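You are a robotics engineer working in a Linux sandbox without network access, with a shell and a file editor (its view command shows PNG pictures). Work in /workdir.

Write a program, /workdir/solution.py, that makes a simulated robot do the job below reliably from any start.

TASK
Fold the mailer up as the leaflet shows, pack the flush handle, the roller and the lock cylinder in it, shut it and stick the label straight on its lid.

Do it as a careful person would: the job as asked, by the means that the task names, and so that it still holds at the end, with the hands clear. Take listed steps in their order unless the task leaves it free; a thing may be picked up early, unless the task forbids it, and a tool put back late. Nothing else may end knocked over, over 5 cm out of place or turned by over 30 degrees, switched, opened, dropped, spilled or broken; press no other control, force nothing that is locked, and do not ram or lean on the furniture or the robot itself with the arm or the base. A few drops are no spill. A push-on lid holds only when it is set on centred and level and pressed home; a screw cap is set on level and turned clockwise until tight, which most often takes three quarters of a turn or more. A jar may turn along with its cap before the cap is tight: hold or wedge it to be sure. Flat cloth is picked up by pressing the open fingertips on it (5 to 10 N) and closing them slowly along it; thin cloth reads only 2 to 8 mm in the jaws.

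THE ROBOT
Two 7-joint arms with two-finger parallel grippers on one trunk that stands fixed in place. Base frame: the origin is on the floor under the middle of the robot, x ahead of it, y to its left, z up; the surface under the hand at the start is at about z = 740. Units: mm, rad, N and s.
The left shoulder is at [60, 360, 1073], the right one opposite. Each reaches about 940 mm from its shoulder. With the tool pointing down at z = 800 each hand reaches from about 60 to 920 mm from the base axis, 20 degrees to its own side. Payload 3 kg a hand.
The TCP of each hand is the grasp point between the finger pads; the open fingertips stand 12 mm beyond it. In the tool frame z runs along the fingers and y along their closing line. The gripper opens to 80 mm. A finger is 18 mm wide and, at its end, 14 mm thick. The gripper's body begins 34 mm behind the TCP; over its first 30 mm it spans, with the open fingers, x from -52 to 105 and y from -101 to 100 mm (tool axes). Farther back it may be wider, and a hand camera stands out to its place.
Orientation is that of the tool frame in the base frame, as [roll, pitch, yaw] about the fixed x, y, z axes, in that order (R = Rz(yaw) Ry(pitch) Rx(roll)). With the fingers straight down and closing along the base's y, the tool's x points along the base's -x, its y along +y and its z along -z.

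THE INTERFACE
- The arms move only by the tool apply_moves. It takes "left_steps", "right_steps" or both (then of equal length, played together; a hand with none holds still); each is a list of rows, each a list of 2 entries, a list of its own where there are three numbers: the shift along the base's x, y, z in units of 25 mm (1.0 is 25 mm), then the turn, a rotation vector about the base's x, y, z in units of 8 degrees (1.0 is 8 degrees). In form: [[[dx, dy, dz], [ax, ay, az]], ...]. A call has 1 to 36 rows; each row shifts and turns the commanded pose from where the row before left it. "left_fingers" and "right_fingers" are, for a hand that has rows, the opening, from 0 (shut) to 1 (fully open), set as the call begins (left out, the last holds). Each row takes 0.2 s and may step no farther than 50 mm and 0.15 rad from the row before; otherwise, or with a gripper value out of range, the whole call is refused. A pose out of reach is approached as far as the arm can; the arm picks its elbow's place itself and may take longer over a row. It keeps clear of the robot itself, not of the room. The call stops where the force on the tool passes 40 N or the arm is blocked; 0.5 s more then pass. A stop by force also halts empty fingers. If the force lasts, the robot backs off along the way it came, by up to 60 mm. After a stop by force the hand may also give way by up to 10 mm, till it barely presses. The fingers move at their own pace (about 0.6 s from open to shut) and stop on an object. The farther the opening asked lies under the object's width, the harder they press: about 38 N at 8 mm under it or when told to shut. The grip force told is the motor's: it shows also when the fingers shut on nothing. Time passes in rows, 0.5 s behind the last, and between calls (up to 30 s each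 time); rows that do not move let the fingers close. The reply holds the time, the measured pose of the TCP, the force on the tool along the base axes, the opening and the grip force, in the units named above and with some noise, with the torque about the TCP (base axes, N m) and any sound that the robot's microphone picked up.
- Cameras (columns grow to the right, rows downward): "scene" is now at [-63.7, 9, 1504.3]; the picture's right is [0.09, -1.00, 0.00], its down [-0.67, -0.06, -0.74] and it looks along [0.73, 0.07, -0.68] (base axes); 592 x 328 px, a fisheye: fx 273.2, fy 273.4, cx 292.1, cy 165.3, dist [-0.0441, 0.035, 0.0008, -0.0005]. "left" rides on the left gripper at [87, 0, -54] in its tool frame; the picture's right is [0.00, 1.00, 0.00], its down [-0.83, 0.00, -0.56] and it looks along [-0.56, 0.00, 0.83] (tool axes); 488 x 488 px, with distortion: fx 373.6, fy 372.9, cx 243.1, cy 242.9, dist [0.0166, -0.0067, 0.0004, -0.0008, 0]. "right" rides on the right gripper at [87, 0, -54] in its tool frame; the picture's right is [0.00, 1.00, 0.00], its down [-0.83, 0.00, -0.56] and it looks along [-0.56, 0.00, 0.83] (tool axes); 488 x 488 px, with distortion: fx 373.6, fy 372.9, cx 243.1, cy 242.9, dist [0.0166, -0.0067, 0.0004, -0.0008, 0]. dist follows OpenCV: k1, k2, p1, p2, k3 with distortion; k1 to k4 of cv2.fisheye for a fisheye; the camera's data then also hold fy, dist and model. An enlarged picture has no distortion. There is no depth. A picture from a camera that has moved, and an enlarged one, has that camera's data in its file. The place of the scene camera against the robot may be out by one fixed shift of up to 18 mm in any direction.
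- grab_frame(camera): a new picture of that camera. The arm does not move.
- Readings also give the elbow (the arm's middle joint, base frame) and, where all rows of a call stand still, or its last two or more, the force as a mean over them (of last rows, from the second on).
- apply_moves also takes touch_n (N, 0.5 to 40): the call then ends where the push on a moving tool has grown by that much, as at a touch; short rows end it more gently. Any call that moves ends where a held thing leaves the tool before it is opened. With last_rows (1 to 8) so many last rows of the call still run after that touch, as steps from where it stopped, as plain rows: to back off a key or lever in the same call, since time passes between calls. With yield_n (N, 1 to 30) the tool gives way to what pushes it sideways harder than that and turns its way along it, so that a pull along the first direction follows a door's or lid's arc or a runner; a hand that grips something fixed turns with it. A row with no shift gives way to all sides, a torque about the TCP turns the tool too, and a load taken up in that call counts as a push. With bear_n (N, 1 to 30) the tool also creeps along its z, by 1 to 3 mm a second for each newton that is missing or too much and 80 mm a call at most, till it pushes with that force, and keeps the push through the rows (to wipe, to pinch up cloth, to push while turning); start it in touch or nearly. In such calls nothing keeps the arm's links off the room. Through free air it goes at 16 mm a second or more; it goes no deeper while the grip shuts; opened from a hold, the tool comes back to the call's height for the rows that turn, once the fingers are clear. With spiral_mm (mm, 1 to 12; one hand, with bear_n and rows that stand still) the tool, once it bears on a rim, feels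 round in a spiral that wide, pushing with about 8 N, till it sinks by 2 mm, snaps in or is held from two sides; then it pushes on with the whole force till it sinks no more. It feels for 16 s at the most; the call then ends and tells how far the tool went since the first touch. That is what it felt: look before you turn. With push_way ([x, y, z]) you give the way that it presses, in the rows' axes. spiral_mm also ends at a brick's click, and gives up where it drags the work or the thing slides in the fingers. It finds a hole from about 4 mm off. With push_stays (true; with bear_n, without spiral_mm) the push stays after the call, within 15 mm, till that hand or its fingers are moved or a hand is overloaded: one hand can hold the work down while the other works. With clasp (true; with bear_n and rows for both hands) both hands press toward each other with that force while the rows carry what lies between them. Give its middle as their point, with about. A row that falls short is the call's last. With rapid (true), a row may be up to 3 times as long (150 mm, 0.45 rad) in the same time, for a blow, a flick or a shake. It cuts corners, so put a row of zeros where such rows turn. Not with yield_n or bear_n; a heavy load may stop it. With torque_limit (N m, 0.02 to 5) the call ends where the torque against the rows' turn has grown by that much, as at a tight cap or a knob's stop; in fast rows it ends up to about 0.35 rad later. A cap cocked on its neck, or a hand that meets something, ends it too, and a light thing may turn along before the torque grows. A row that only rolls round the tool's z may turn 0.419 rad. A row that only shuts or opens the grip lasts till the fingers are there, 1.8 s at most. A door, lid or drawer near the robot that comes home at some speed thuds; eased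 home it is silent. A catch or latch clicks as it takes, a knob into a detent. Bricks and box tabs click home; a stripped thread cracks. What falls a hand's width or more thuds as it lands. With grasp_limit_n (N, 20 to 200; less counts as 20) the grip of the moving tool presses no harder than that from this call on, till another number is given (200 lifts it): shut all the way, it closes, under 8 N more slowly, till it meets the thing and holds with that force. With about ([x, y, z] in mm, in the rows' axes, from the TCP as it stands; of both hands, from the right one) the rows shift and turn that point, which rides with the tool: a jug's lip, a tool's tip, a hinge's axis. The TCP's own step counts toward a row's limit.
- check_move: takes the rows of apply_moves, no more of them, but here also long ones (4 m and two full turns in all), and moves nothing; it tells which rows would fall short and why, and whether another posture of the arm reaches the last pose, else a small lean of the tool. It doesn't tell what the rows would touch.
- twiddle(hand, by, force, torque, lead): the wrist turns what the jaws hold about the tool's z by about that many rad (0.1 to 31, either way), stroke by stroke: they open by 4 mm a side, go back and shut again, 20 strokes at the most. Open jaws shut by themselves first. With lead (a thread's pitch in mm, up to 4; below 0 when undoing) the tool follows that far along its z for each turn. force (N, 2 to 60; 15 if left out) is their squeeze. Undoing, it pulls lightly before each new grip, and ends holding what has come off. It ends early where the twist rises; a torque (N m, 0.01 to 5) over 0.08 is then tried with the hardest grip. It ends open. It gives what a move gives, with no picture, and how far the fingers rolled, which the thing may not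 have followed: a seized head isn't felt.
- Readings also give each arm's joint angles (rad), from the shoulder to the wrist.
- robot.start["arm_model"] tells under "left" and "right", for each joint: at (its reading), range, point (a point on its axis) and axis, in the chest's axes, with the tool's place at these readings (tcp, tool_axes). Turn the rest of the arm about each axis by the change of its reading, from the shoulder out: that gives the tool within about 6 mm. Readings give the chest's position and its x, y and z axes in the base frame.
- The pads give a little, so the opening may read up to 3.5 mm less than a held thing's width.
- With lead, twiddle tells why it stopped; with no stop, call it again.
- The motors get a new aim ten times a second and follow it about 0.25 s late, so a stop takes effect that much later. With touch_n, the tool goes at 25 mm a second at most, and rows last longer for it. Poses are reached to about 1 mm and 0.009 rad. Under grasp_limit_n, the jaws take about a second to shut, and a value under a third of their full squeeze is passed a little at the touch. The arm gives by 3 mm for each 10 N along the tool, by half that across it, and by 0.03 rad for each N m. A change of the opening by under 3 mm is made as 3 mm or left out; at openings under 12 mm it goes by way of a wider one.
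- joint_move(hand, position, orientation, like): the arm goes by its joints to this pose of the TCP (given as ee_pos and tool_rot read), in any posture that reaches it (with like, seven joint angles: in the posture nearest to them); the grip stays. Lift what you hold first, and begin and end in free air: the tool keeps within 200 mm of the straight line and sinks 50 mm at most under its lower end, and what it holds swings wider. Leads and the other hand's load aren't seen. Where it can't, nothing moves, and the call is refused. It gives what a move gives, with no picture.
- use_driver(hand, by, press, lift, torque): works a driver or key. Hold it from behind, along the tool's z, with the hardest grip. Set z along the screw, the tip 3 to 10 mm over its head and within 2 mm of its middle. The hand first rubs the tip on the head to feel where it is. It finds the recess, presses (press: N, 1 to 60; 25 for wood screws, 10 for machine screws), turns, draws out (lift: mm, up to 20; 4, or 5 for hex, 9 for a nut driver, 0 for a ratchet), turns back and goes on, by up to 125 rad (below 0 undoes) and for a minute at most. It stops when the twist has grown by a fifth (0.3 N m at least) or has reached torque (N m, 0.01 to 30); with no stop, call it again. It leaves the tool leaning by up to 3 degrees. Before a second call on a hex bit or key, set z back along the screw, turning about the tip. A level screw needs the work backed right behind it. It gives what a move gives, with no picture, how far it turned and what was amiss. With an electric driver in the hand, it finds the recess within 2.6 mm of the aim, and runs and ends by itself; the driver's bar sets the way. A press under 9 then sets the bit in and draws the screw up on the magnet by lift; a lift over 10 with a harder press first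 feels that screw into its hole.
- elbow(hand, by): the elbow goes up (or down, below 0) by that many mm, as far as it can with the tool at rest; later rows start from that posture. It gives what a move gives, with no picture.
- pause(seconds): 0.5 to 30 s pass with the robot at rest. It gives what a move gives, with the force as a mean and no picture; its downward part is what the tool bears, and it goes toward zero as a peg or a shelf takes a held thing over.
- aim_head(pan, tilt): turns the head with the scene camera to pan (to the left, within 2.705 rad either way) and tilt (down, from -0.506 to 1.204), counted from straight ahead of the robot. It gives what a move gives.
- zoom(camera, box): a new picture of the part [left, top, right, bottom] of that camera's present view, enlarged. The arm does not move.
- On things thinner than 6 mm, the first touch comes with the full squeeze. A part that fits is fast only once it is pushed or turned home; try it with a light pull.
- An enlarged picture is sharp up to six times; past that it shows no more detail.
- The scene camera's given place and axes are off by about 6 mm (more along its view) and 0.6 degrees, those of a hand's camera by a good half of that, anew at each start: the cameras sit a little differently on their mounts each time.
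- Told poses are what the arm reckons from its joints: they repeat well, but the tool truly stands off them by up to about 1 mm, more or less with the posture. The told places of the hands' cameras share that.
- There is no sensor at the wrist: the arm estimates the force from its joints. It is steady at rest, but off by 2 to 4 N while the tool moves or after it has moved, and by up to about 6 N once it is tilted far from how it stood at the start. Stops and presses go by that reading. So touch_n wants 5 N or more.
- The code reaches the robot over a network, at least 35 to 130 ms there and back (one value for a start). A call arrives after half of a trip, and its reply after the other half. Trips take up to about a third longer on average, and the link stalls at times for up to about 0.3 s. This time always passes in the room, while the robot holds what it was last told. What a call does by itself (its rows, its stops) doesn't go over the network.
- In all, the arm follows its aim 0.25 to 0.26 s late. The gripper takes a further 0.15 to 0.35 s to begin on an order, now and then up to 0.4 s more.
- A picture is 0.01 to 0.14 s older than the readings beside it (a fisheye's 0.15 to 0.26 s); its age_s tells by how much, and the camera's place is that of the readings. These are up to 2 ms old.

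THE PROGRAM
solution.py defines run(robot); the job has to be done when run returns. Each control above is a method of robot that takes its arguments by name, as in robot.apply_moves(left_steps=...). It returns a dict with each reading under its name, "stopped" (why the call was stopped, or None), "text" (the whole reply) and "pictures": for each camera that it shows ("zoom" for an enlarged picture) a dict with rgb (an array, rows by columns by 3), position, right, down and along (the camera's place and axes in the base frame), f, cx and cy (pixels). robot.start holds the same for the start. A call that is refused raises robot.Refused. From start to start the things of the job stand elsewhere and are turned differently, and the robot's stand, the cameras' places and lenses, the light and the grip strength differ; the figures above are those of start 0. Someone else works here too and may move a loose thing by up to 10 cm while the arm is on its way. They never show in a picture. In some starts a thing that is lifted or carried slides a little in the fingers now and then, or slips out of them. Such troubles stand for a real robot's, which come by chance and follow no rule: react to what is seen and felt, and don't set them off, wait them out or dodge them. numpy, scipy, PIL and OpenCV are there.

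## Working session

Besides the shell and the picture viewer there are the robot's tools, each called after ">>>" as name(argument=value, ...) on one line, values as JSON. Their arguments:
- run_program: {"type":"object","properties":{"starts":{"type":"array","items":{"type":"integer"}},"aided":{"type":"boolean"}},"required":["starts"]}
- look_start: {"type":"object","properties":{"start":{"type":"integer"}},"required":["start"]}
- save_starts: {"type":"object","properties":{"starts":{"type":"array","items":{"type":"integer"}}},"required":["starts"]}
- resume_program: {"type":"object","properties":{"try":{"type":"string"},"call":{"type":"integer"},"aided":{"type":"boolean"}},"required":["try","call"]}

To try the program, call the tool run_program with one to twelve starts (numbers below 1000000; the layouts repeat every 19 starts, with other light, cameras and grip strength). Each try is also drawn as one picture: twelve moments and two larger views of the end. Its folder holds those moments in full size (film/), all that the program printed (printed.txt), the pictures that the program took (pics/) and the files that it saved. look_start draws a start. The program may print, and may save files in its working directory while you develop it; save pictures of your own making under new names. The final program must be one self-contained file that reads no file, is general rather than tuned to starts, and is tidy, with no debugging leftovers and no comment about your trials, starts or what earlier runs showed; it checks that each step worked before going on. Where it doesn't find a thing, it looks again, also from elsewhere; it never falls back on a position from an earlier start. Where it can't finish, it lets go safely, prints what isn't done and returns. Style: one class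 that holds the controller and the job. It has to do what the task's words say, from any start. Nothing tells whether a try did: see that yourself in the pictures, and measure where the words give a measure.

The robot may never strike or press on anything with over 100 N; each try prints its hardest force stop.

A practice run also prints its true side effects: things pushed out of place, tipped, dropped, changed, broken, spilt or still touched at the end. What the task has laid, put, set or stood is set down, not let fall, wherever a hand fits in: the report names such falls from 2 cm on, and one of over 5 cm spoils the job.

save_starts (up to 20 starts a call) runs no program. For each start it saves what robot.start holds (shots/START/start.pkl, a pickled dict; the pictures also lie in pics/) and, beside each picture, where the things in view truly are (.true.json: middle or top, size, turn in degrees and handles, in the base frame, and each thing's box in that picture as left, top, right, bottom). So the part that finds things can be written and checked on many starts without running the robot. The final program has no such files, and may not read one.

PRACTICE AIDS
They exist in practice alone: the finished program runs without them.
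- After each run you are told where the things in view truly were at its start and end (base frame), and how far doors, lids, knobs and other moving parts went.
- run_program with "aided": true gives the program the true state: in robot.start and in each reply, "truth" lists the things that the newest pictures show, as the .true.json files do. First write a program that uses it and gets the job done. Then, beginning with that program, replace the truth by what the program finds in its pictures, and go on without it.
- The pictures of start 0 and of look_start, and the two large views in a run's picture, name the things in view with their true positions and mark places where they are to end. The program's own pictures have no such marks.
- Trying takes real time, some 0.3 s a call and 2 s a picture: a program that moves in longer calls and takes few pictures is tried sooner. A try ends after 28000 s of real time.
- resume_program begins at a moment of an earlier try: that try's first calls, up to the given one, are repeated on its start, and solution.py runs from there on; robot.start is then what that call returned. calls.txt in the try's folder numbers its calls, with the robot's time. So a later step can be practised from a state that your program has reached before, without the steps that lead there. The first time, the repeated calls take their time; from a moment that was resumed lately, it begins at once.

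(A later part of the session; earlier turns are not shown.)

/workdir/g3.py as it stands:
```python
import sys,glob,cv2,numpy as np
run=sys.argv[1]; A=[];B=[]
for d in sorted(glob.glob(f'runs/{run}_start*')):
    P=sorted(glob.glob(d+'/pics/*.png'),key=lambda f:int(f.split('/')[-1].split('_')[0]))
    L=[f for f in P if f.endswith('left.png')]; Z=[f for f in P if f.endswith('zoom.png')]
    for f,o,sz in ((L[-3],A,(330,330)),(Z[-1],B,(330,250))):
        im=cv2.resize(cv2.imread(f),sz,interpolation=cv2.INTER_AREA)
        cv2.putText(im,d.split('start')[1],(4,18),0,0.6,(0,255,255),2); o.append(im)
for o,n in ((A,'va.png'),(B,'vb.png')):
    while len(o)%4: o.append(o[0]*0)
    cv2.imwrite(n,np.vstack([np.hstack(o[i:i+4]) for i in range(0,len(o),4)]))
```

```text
truly, at the start (base frame, mm): mailer middle [395.0, -150.0, 741.0], turned -77.0 degrees; flush handle middle [588.0, 89.0, 748.0], turned 38.0 degrees; mailer inside top [399.0, -149.0, 743.0], turned -77.0 degrees; roller middle [361.0, 120.0, 748.0], turned 20.0 degrees; lock cylinder middle [462.0, 160.0, 747.0], turned -110.0 degrees; label middle [400.0, -534.0, 815.0], turned -117.0 degrees; mailer right back ear middle [506.0, -258.0, 741.0], turned to 0.0 degrees (shut 90.0, open 0.0); mailer right outer wall middle [426.0, -285.0, 741.0], turned to -0.0 degrees (shut 90.0, open 0.0); mailer right wall top middle [433.0, -317.0, 741.0], turned to 0.0 degrees (shut 90.0, open 0.0); mailer right inner wall middle [440.0, -348.0, 741.0], turned to 0.0 degrees (shut 90.0, open 0.0); mailer right lid wing middle [588.0, -228.0, 741.0], turned to 0.0 degrees (shut 90.0, open 0.0); mailer left lid wing middle [535.0, 4.0, 741.0], turned to 0.0 degrees (shut 90.0, open 0.0); mailer back wall middle [479.0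, -131.0, 741.0], turned to -0.0 degrees (shut 90.0, open 0.0); mailer right front ear middle [341.0, -296.0, 741.0], turned to -0.0 degrees (shut 90.0, open 0.0); mailer lid middle [561.0, -112.0, 741.0], turned to -0.0 degrees (shut 90.0, open 0.0); mailer left back ear middle [448.0, -5.0, 741.0], turned to 0.0 degrees (shut 90.0, open 0.0)
truly, at the end (base frame, mm): mailer middle [502.0, -79.0, 741.0], turned -144.0 degrees; label middle [488.0, -93.0, 800.0], turned -144.0 degrees; folded blue work t-shirt middle [458.0, 430.0, 769.0], turned -89.0 degrees; label feeder middle [433.0, -551.0, 777.0], turned -117.0 degrees; folded blue work t-shirt middle [453.0, 432.0, 749.0], turned -91.0 degrees; louvre slat middle [461.0, -795.0, 764.0], turned -90.0 degrees; louvre slat middle [431.0, -795.0, 764.0], turned -90.0 degrees; mailer right wall top middle [417.0, -141.0, 801.0], turned to 87.1 degrees (shut 90.0, open 0.0); louvre slat middle [401.0, -795.0, 764.0], turned -90.0 degrees; white keeper strip middle [521.0, -790.0, 746.0], turned -1.0 degrees; louvre slat middle [371.0, -795.0, 764.0], turned -90.0 degrees; white keeper strip middle [573.0, -790.0, 746.0], turned 1.0 degrees; mailer right outer wall middle [415.0, -143.0, 771.0], turned to 89.5 degrees (shut 90.0, open 0.0); mailer right lid wing middle [424.0, -137.0, 776.0], turned to 89.0 degrees (shut 90.0, open 0.0); mailer right inner wall middle [420.0, -139.0, 772.0], turned to 92.2 degrees (shut 90.0, open 0.0); louvre slat middle [341.0, -795.0, 764.0], turned -90.0 degrees
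truly, parts that move: mailer right back ear turns from 90 (shut) to 0 (open) degrees: 0 at the start, 0 to 148.3 on the way, 89.5 at the end; mailer right outer wall turns from 90 (shut) to 0 (open) degrees: -0 at the start, -9.1 to 90.4 on the way, 89.5 at the end; mailer right wall top turns from 90 (shut) to 0 (open) degrees: 0 at the start, 0 to 89.5 on the way, 87.1 at the end; mailer right inner wall turns from 90 (shut) to 0 (open) degrees: 0 at the start, 0 to 154.3 on the way, 92.2 at the end; mailer right lid wing turns from 90 (shut) to 0 (open) degrees: 0 at the start, 0 to 150.9 on the way, 89 at the end; mailer left lid wing turns from 90 (shut) to 0 (open) degrees: 0 at the start, -6.8 to 153.9 on the way, 91.5 at the end; mailer back wall turns from 90 (shut) to 0 (open) degrees: -0 at the start, -0.1 to 91.3 on the way, 91.1 at the end; mailer right front ear turns from 90 (shut) to 0 (open) degrees: -0 at the start, -11.3 to 138.3 on the way, 89.5 at the end
Trouble in packing the lock cylinder: the mailer has been moved

start 13301: the program ran to its end; ended at 259 s after 174 calls; force stops 0; side effects: none; picture: runs/127_start13301/film.png
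truly, at the start (base frame, mm): mailer middle [396.0, -66.0, 741.0], turned -52.0 degrees; flush handle middle [277.0, 243.0, 748.0], turned 56.0 degrees; mailer inside top [399.0, -64.0, 743.0], turned -52.0 degrees; roller middle [629.0, 297.0, 748.0], turned -55.0 degrees; lock cylinder middle [359.0, 152.0, 747.0], turned -101.0 degrees; label middle [480.0, -371.0, 815.0], turned -82.0 degrees; mailer right inner wall middle [520.0, -227.0, 741.0], turned to 0.0 degrees (shut 90.0, open 0.0); mailer right wall top middle [501.0, -202.0, 741.0], turned to 0.0 degrees (shut 90.0, open 0.0); mailer right back ear middle [542.0, -117.0, 741.0], turned to 0.0 degrees (shut 90.0, open 0.0); mailer right outer wall middle [480.0, -176.0, 741.0], turned to -0.0 degrees (shut 90.0, open 0.0); label feeder middle [518.0, -366.0, 777.0], turned -82.0 degrees; mailer right lid wing middle [604.0, -56.0, 741.0], turned to 0.0 degrees (shut 90.0, open 0.0); mailer tuck flap middle [595.0, 87.0, 741.0], turned to -0.0 degrees (shut 90.0, open 0.0); mailer right front ear middle [408.0, -221.0, 741.0], turned to -0.0 degrees (shut 90.0, open 0.0); mailer left lid wing middle [459.0, 132.0, 741.0], turned to 0.0 degrees (shut 90.0, open 0.0); leaflet middle [783.0, 31.0, 873.0], turned -90.0 degrees
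truly, at the end (base frame, mm): mailer middle [396.0, -66.0, 741.0], turned -52.0 degrees; flush handle middle [277.0, 243.0, 748.0], turned 56.0 degrees; mailer inside top [399.0, -64.0, 743.0], turned -52.0 degrees; roller middle [629.0, 297.0, 748.0], turned -55.0 degrees; lock cylinder middle [505.0, 316.0, 747.0], turned -91.0 degrees; label middle [480.0, -371.0, 815.0], turned -82.0 degrees; label feeder middle [518.0, -366.0, 777.0], turned -82.0 degrees; folded blue work t-shirt middle [458.0, 580.0, 769.0], turned -89.0 degrees; louvre slat middle [461.0, -645.0, 764.0], turned -90.0 degrees; louvre slat middle [431.0, -645.0, 764.0], turned -90.0 degrees; louvre slat middle [401.0, -645.0, 764.0], turned -90.0 degrees; white keeper strip middle [521.0, -640.0, 746.0], turned -1.0 degrees; folded blue work t-shirt middle [453.0, 582.0, 749.0], turned -91.0 degrees; louvre slat middle [371.0, -645.0, 764.0], turned -90.0 degrees; white keeper strip middle [573.0, -640.0, 746.0], turned 1.0 degrees; louvre slat middle [341.0, -645.0, 764.0], turned -90.0 degrees
truly, parts that move: mailer right inner wall turns from 90 (shut) to 0 (open) degrees: 0 at the start, 0 to 0 on the way, 0 at the end; mailer right wall top turns from 90 (shut) to 0 (open) degrees: 0 at the start, 0 to 0 on the way, 0 at the end; mailer right back ear turns from 90 (shut) to 0 (open) degrees: 0 at the start, 0 to 0 on the way, 0 at the end; mailer right outer wall turns from 90 (shut) to 0 (open) degrees: -0 at the start, -0 to -0 on the way, -0 at the end; mailer right lid wing turns from 90 (shut) to 0 (open) degrees: 0 at the start, 0 to 0 on the way, 0 at the end; mailer tuck flap turns from 90 (shut) to 0 (open) degrees: -0 at the start, -0 to -0 on the way, -0 at the end; mailer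 right front ear turns from 90 (shut) to 0 (open) degrees: -0 at the start, -0 to -0 on the way, -0 at the end; mailer left lid wing turns from 90 (shut) to 0 (open) degrees: 0 at the start, 0 to 0 on the way, 0 at the end
Trouble in making room: a hand fell short of its way
Trouble in making room: a hand fell short of its way
Trouble in making room: a hand fell short of its way
Trouble in making room: a hand fell short of its way
Trouble in making room: a hand fell short of its way
Trouble in making room: a hand fell short of its way
Trouble in making room: a hand fell short of its way
Trouble in making room: a hand fell short of its way
Not done: making room, creasing the right inner wall, creasing the left inner wall, creasing the front wall, folding the right back ear, folding the left back ear, raising the front wall, standing the front wall upright, folding the left front ear, folding the right front ear, rolling up the right side, rolling up the left side, folding the tuck, folding the left wing, folding the right wing, packing the flush handle, packing the roller, packing the lock cylinder, raising the lid, shutting the lid, sticking the label on, pressing the label down

start 13314: the program ran to its end; ended at 1224 s after 590 calls; force stops 1, the hardest at 40 N; side effects: none; picture: runs/127_start13314/film.png
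truly, at the start (base frame, mm): mailer middle [374.0, -122.0, 741.0], turned -94.0 degrees; flush handle middle [553.0, 147.0, 748.0], turned -96.0 degrees; mailer inside top [378.0, -122.0, 743.0], turned -94.0 degrees; roller middle [328.0, 180.0, 748.0], turned 45.0 degrees; lock cylinder middle [436.0, 212.0, 747.0], turned -56.0 degrees; label middle [406.0, -482.0, 815.0], turned -69.0 degrees; mailer right lid wing middle [536.0, -253.0, 741.0], turned to 0.0 degrees (shut 90.0, open 0.0); mailer right back ear middle [449.0, -258.0, 741.0], turned to 0.0 degrees (shut 90.0, open 0.0); label feeder middle [441.0, -468.0, 777.0], turned -69.0 degrees; mailer right wall top middle [361.0, -292.0, 741.0], turned to 0.0 degrees (shut 90.0, open 0.0); mailer right inner wall middle [359.0, -324.0, 741.0], turned to 0.0 degrees (shut 90.0, open 0.0); mailer right outer wall middle [364.0, -259.0, 741.0], turned to 0.0 degrees (shut 90.0, open 0.0); mailer lid middle [544.0, -135.0, 741.0], turned to -0.0 degrees (shut 90.0, open 0.0); mailer tuck flap middle [625.0, -141.0, 741.0], turned to -0.0 degrees (shut 90.0, open 0.0); mailer back wall middle [460.0, -128.0, 741.0], turned to -0.0 degrees (shut 90.0, open 0.0); mailer left lid wing middle [554.0, -17.0, 741.0], turned to 0.0 degrees (shut 90.0, open 0.0)
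truly, at the end (base frame, mm): mailer middle [404.0, -21.0, 741.0], turned -94.0 degrees; label middle [403.0, -39.0, 800.0], turned -94.0 degrees; label feeder middle [441.0, -468.0, 777.0], turned -69.0 degrees; folded blue work t-shirt middle [458.0, 480.0, 769.0], turned -89.0 degrees; folded blue work t-shirt middle [453.0, 482.0, 749.0], turned -91.0 degrees; mailer right wall top middle [397.0, -126.0, 801.0], turned to 86.6 degrees (shut 90.0, open 0.0); mailer left wall top middle [410.0, 84.0, 801.0], turned to 87.4 degrees (shut 90.0, open 0.0); mailer right outer wall middle [397.0, -129.0, 771.0], turned to 89.5 degrees (shut 90.0, open 0.0); mailer right inner wall middle [397.0, -122.0, 772.0], turned to 92.7 degrees (shut 90.0, open 0.0); mailer right lid wing middle [398.0, -118.0, 776.0], turned to 89.7 degrees (shut 90.0, open 0.0); mailer left outer wall middle [410.0, 87.0, 771.0], turned to 89.5 degrees (shut 90.0, open 0.0); mailer right front ear middle [365.0, -124.0, 770.0], turned to 89.5 degrees (shut 90.0, open 0.0); louvre slat middle [461.0, -745.0, 764.0], turned -90.0 degrees; mailer left inner wall middle [410.0, 80.0, 772.0], turned to 91.9 degrees (shut 90.0, open 0.0); louvre slat middle [431.0, -745.0, 764.0], turned -90.0 degrees; mailer left lid wing middle [410.0, 75.0, 777.0], turned to 91.9 degrees (shut 90.0, open 0.0)
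truly, parts that move: mailer right lid wing turns from 90 (shut) to 0 (open) degrees: 0 at the start, 0 to 151.2 on the way, 89.7 at the end; mailer right back ear turns from 90 (shut) to 0 (open) degrees: 0 at the start, 0 to 145.8 on the way, 89.5 at the end; mailer right wall top turns from 90 (shut) to 0 (open) degrees: 0 at the start, 0 to 89 on the way, 86.6 at the end; mailer right inner wall turns from 90 (shut) to 0 (open) degrees: 0 at the start, 0 to 154.4 on the way, 92.7 at the end; mailer right outer wall turns from 90 (shut) to 0 (open) degrees: 0 at the start, -6.4 to 90.5 on the way, 89.5 at the end; mailer lid turns from 90 (shut) to 0 (open) degrees: -0 at the start, -88.5 to 91.5 on the way, 91.5 at the end; mailer tuck flap turns from 90 (shut) to 0 (open) degrees: -0 at the start, -0.2 to 114.2 on the way, 88 at the end; mailer back wall turns from 90 (shut) to 0 (open) degrees: -0 at the start, -0.1 to 91.3 on the way, 90.9 at the end
Trouble in creasing the left inner wall: not folded far enough: left inner

start 13300: the program ran to its end; ended at 1183 s after 569 calls; force stops 0; side effects: none; picture: runs/127_start13300/film.png
truly, at the start (base frame, mm): mailer middle [426.0, -71.0, 741.0], turned -112.0 degrees; flush handle middle [552.0, 188.0, 748.0], turned 176.0 degrees; mailer inside top [429.0, -72.0, 743.0], turned -112.0 degrees; roller middle [304.0, 232.0, 748.0], turned -121.0 degrees; lock cylinder middle [402.0, 249.0, 747.0], turned -85.0 degrees; label middle [359.0, -407.0, 815.0], turned -96.0 degrees; mailer left inner wall middle [500.0, 118.0, 741.0], turned to 0.0 degrees (shut 90.0, open 0.0); mailer left wall top middle [488.0, 88.0, 741.0], turned to 0.0 degrees (shut 90.0, open 0.0);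 mailer left outer wall middle [476.0, 58.0, 741.0], turned to 0.0 degrees (shut 90.0, open 0.0); mailer left back ear middle [552.0, 19.0, 741.0], turned to 0.0 degrees (shut 90.0, open 0.0); mailer lid middle [584.0, -133.0, 741.0], turned to -0.0 degrees (shut 90.0, open 0.0); mailer tuck flap middle [659.0, -163.0, 741.0], turned to -0.0 degrees (shut 90.0, open 0.0); mailer left front ear middle [394.0, 81.0, 741.0], turned to -0.0 degrees (shut 90.0, open 0.0); mailer right lid wing middle [541.0, -244.0, 741.0], turned to 0.0 degrees (shut 90.0, open 0.0); mailer left lid wing middle [628.0, -23.0, 741.0], turned to 0.0 degrees (shut 90.0, open 0.0); mailer back wall middle [506.0, -102.0, 741.0], turned to -0.0 degrees (shut 90.0, open 0.0)
truly, at the end (base frame, mm): mailer middle [427.0, -32.0, 741.0], turned -96.0 degrees; label middle [426.0, -49.0, 800.0], turned -96.0 degrees; label feeder middle [397.0, -411.0, 777.0], turned -96.0 degrees; folded blue work t-shirt middle [458.0, 580.0, 769.0], turned -89.0 degrees; folded blue work t-shirt middle [453.0, 582.0, 749.0], turned -91.0 degrees; louvre slat middle [461.0, -645.0, 764.0], turned -90.0 degrees; louvre slat middle [431.0, -645.0, 764.0], turned -90.0 degrees; louvre slat middle [401.0, -645.0, 764.0], turned -90.0 degrees; white keeper strip middle [521.0, -640.0, 746.0], turned -1.0 degrees; louvre slat middle [371.0, -645.0, 764.0], turned -90.0 degrees; white keeper strip middle [573.0, -640.0, 746.0], turned 1.0 degrees; louvre slat middle [341.0, -645.0, 764.0], turned -90.0 degrees; mailer right wall top middle [417.0, -136.0, 801.0], turned to 86.7 degrees (shut 90.0, open 0.0); louvre slat middle [281.0, -645.0, 764.0], turned -90.0 degrees; mailer right outer wall middle [416.0,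 -140.0, 771.0], turned to 89.5 degrees (shut 90.0, open 0.0); mailer right inner wall middle [417.0, -133.0, 772.0], turned to 92.6 degrees (shut 90.0, open 0.0)
truly, parts that move: mailer left inner wall turns from 90 (shut) to 0 (open) degrees: 0 at the start, 0 to 154.3 on the way, 91.9 at the end; mailer left wall top turns from 90 (shut) to 0 (open) degrees: 0 at the start, 0 to 89.4 on the way, 87.3 at the end; mailer left outer wall turns from 90 (shut) to 0 (open) degrees: 0 at the start, -1.3 to 90.5 on the way, 89.5 at the end; mailer left back ear turns from 90 (shut) to 0 (open) degrees: 0 at the start, 0 to 145.7 on the way, 89.5 at the end; mailer lid turns from 90 (shut) to 0 (open) degrees: -0 at the start, -90.2 to 91.5 on the way, 91.5 at the end; mailer tuck flap turns from 90 (shut) to 0 (open) degrees: -0 at the start, -1.2 to 114.2 on the way, 88.1 at the end; mailer left front ear turns from 90 (shut) to 0 (open) degrees: -0 at the start, -96.6 to 137.8 on the way, 89.5 at the end; mailer right lid wing turns from 90 (shut) to 0 (open) degrees: 0 at the start, -0.1 to 150.9 on the way, 89.6 at the end

start 13318: the program ran to its end; ended at 1149 s after 563 calls; force stops 0; side effects: none; picture: runs/127_start13318/film.png
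truly, at the start (base frame, mm): mailer middle [516.0, -83.0, 741.0], turned -71.0 degrees; flush handle middle [670.0, 201.0, 748.0], turned 27.0 degrees; mailer inside top [520.0, -81.0, 743.0], turned -71.0 degrees; roller middle [457.0, 226.0, 748.0], turned 106.0 degrees; lock cylinder middle [528.0, 199.0, 747.0], turned -114.0 degrees; label middle [619.0, -435.0, 815.0], turned -55.0 degrees; mailer right front ear middle [478.0, -233.0, 741.0], turned to -0.0 degrees (shut 90.0, open 0.0); mailer right wall top middle [571.0, -244.0, 741.0], turned to 0.0 degrees (shut 90.0, open 0.0); mailer right outer wall middle [561.0, -213.0, 741.0], turned to 0.0 degrees (shut 90.0, open 0.0); mailer right inner wall middle [582.0, -275.0, 741.0], turned to 0.0 degrees (shut 90.0, open 0.0); mailer front wall middle [435.0, -111.0, 741.0], turned to 0.0 degrees (shut 90.0, open 0.0); mailer right back ear middle [638.0, -178.0, 741.0], turned to 0.0 degrees (shut 90.0, open 0.0); label feeder middle [650.0, -413.0, 777.0], turned -55.0 degrees; mailer back wall middle [597.0, -55.0, 741.0], turned to -0.0 degrees (shut 90.0, open 0.0); mailer right lid wing middle [716.0, -139.0, 741.0], turned to 0.0 degrees (shut 90.0, open 0.0); mailer left inner wall middle [450.0, 109.0, 741.0], turned to 0.0 degrees (shut 90.0, open 0.0)
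truly, at the end (base frame, mm): mailer middle [460.0, -15.0, 741.0], turned -98.0 degrees; label middle [458.0, -35.0, 800.0], turned -99.0 degrees; folded blue work t-shirt middle [558.0, 530.0, 769.0], turned -89.0 degrees; label feeder middle [650.0, -413.0, 777.0], turned -55.0 degrees; folded blue work t-shirt middle [553.0, 532.0, 749.0], turned -91.0 degrees; mailer right wall top middle [445.0, -119.0, 801.0], turned to 86.6 degrees (shut 90.0, open 0.0); louvre slat middle [471.0, -695.0, 764.0], turned -90.0 degrees; louvre slat middle [501.0, -695.0, 764.0], turned -90.0 degrees; louvre slat middle [441.0, -695.0, 764.0], turned -90.0 degrees; louvre slat middle [531.0, -695.0, 764.0], turned -90.0 degrees; mailer left wall top middle [474.0, 89.0, 801.0], turned to 87.0 degrees (shut 90.0, open 0.0); mailer right outer wall middle [444.0, -123.0, 771.0], turned to 89.5 degrees (shut 90.0, open 0.0); louvre slat middle [411.0, -695.0, 764.0], turned -90.0 degrees; louvre slat middle [561.0, -695.0, 764.0], turned -90.0 degrees; mailer right inner wall middle [445.0, -116.0, 772.0], turned to 92.7 degrees (shut 90.0, open 0.0); mailer right lid wing middle [447.0, -112.0, 776.0], turned to 89.0 degrees (shut 90.0, open 0.0)
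truly, parts that move: mailer right front ear turns from 90 (shut) to 0 (open) degrees: -0 at the start, -8.7 to 137.7 on the way, 89.5 at the end; mailer right wall top turns from 90 (shut) to 0 (open) degrees: 0 at the start, 0 to 89 on the way, 86.6 at the end; mailer right outer wall turns from 90 (shut) to 0 (open) degrees: 0 at the start, -4.6 to 90.6 on the way, 89.5 at the end; mailer right inner wall turns from 90 (shut) to 0 (open) degrees: 0 at the start, 0 to 154.3 on the way, 92.7 at the end; mailer front wall turns from 90 (shut) to 0 (open) degrees: 0 at the start, 0 to 140.5 on the way, 89.5 at the end; mailer right back ear turns from 90 (shut) to 0 (open) degrees: 0 at the start, 0 to 146.3 on the way, 89.5 at the end; mailer back wall turns from 90 (shut) to 0 (open) degrees: -0 at the start, -0.1 to 91.3 on the way, 90.9 at the end; mailer right lid wing turns from 90 (shut) to 0 (open) degrees: 0 at the start, 0 to 149.8 on the way, 89 at the end
```

```bash
cd /workdir && cmp solution.py final_v12.py && python3 g3.py 127 && tail -n 5 runs/127_*/printed.txt | cut -c1-140
```

```text
==> runs/127_start11404/printed.txt <==

==> runs/127_start13300/printed.txt <==

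==> runs/127_start13301/printed.txt <==
Trouble in making room: a hand fell short of its way
Trouble in making room: a hand fell short of its way
Trouble in making room: a hand fell short of its way
Trouble in making room: a hand fell short of its way
Not done: making room, creasing the right inner wall, creasing the left inner wall, creasing the front wall, folding the right back ear, fol

==> runs/127_start13302/printed.txt <==
Trouble in rolling up the right side: a hand fell short of its way

==> runs/127_start13304/printed.txt <==

==> runs/127_start13307/printed.txt <==
Trouble in creasing the left inner wall: not folded far enough: left inner
Trouble in creasing the front wall: a hand fell short of its way

==> runs/127_start13309/printed.txt <==
Trouble in packing the lock cylinder: the mailer has been moved

==> runs/127_start13311/printed.txt <==
Trouble in folding the left back ear: stopped in row 8 (left hand): the force on the tool passed its limit at 40 N (the readings are from af

==> runs/127_start13314/printed.txt <==
Trouble in creasing the left inner wall: not folded far enough: left inner

==> runs/127_start13316/printed.txt <==
Trouble in making room: a hand cannot get clear

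==> runs/127_start13318/printed.txt <==
```

View /workdir/va.png

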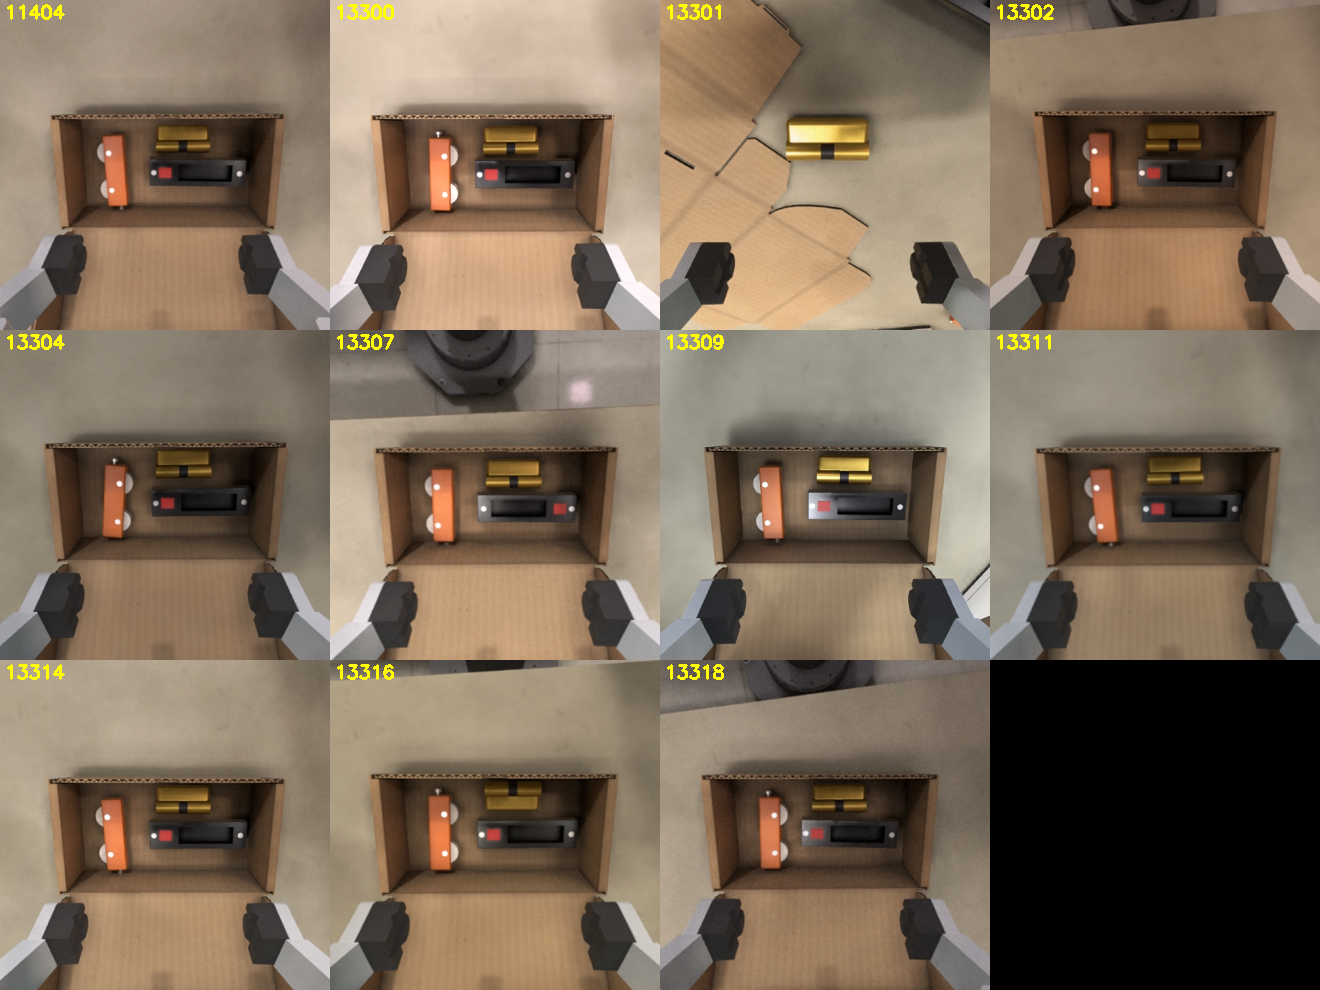

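View /workdir/vb.png

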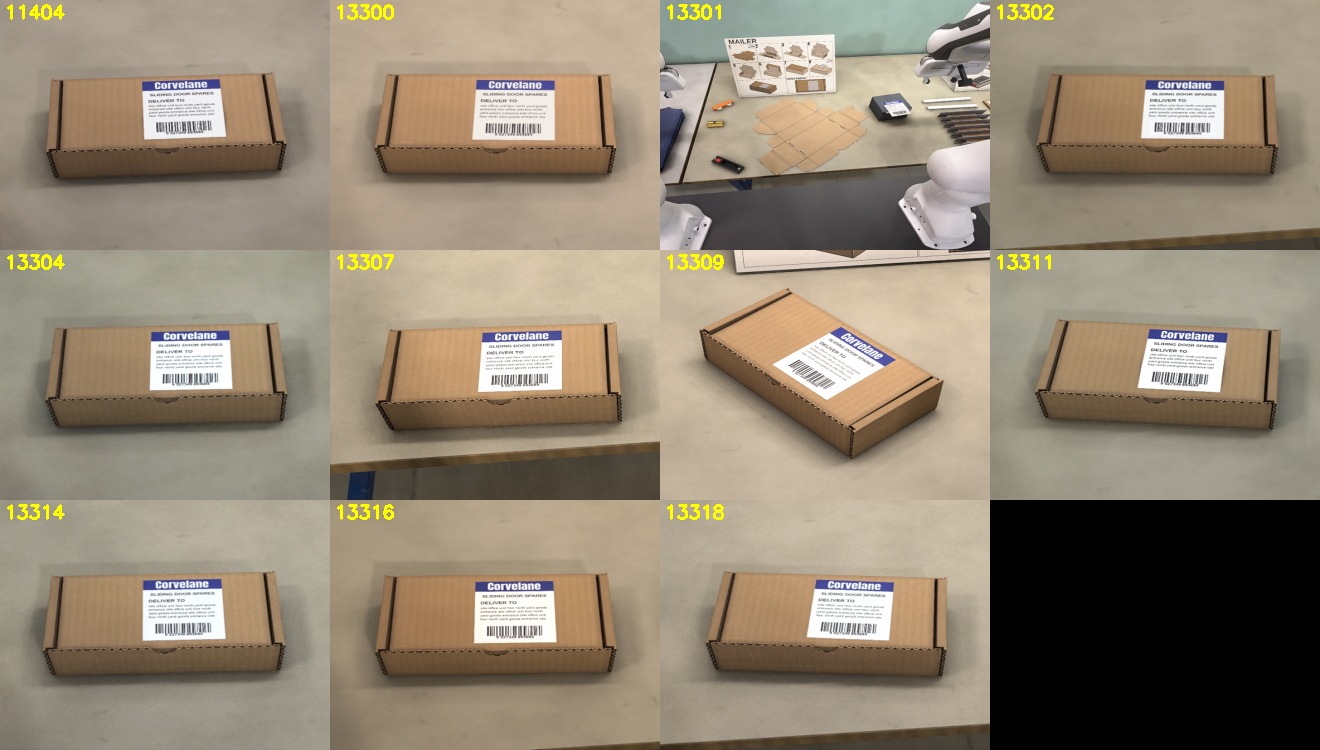

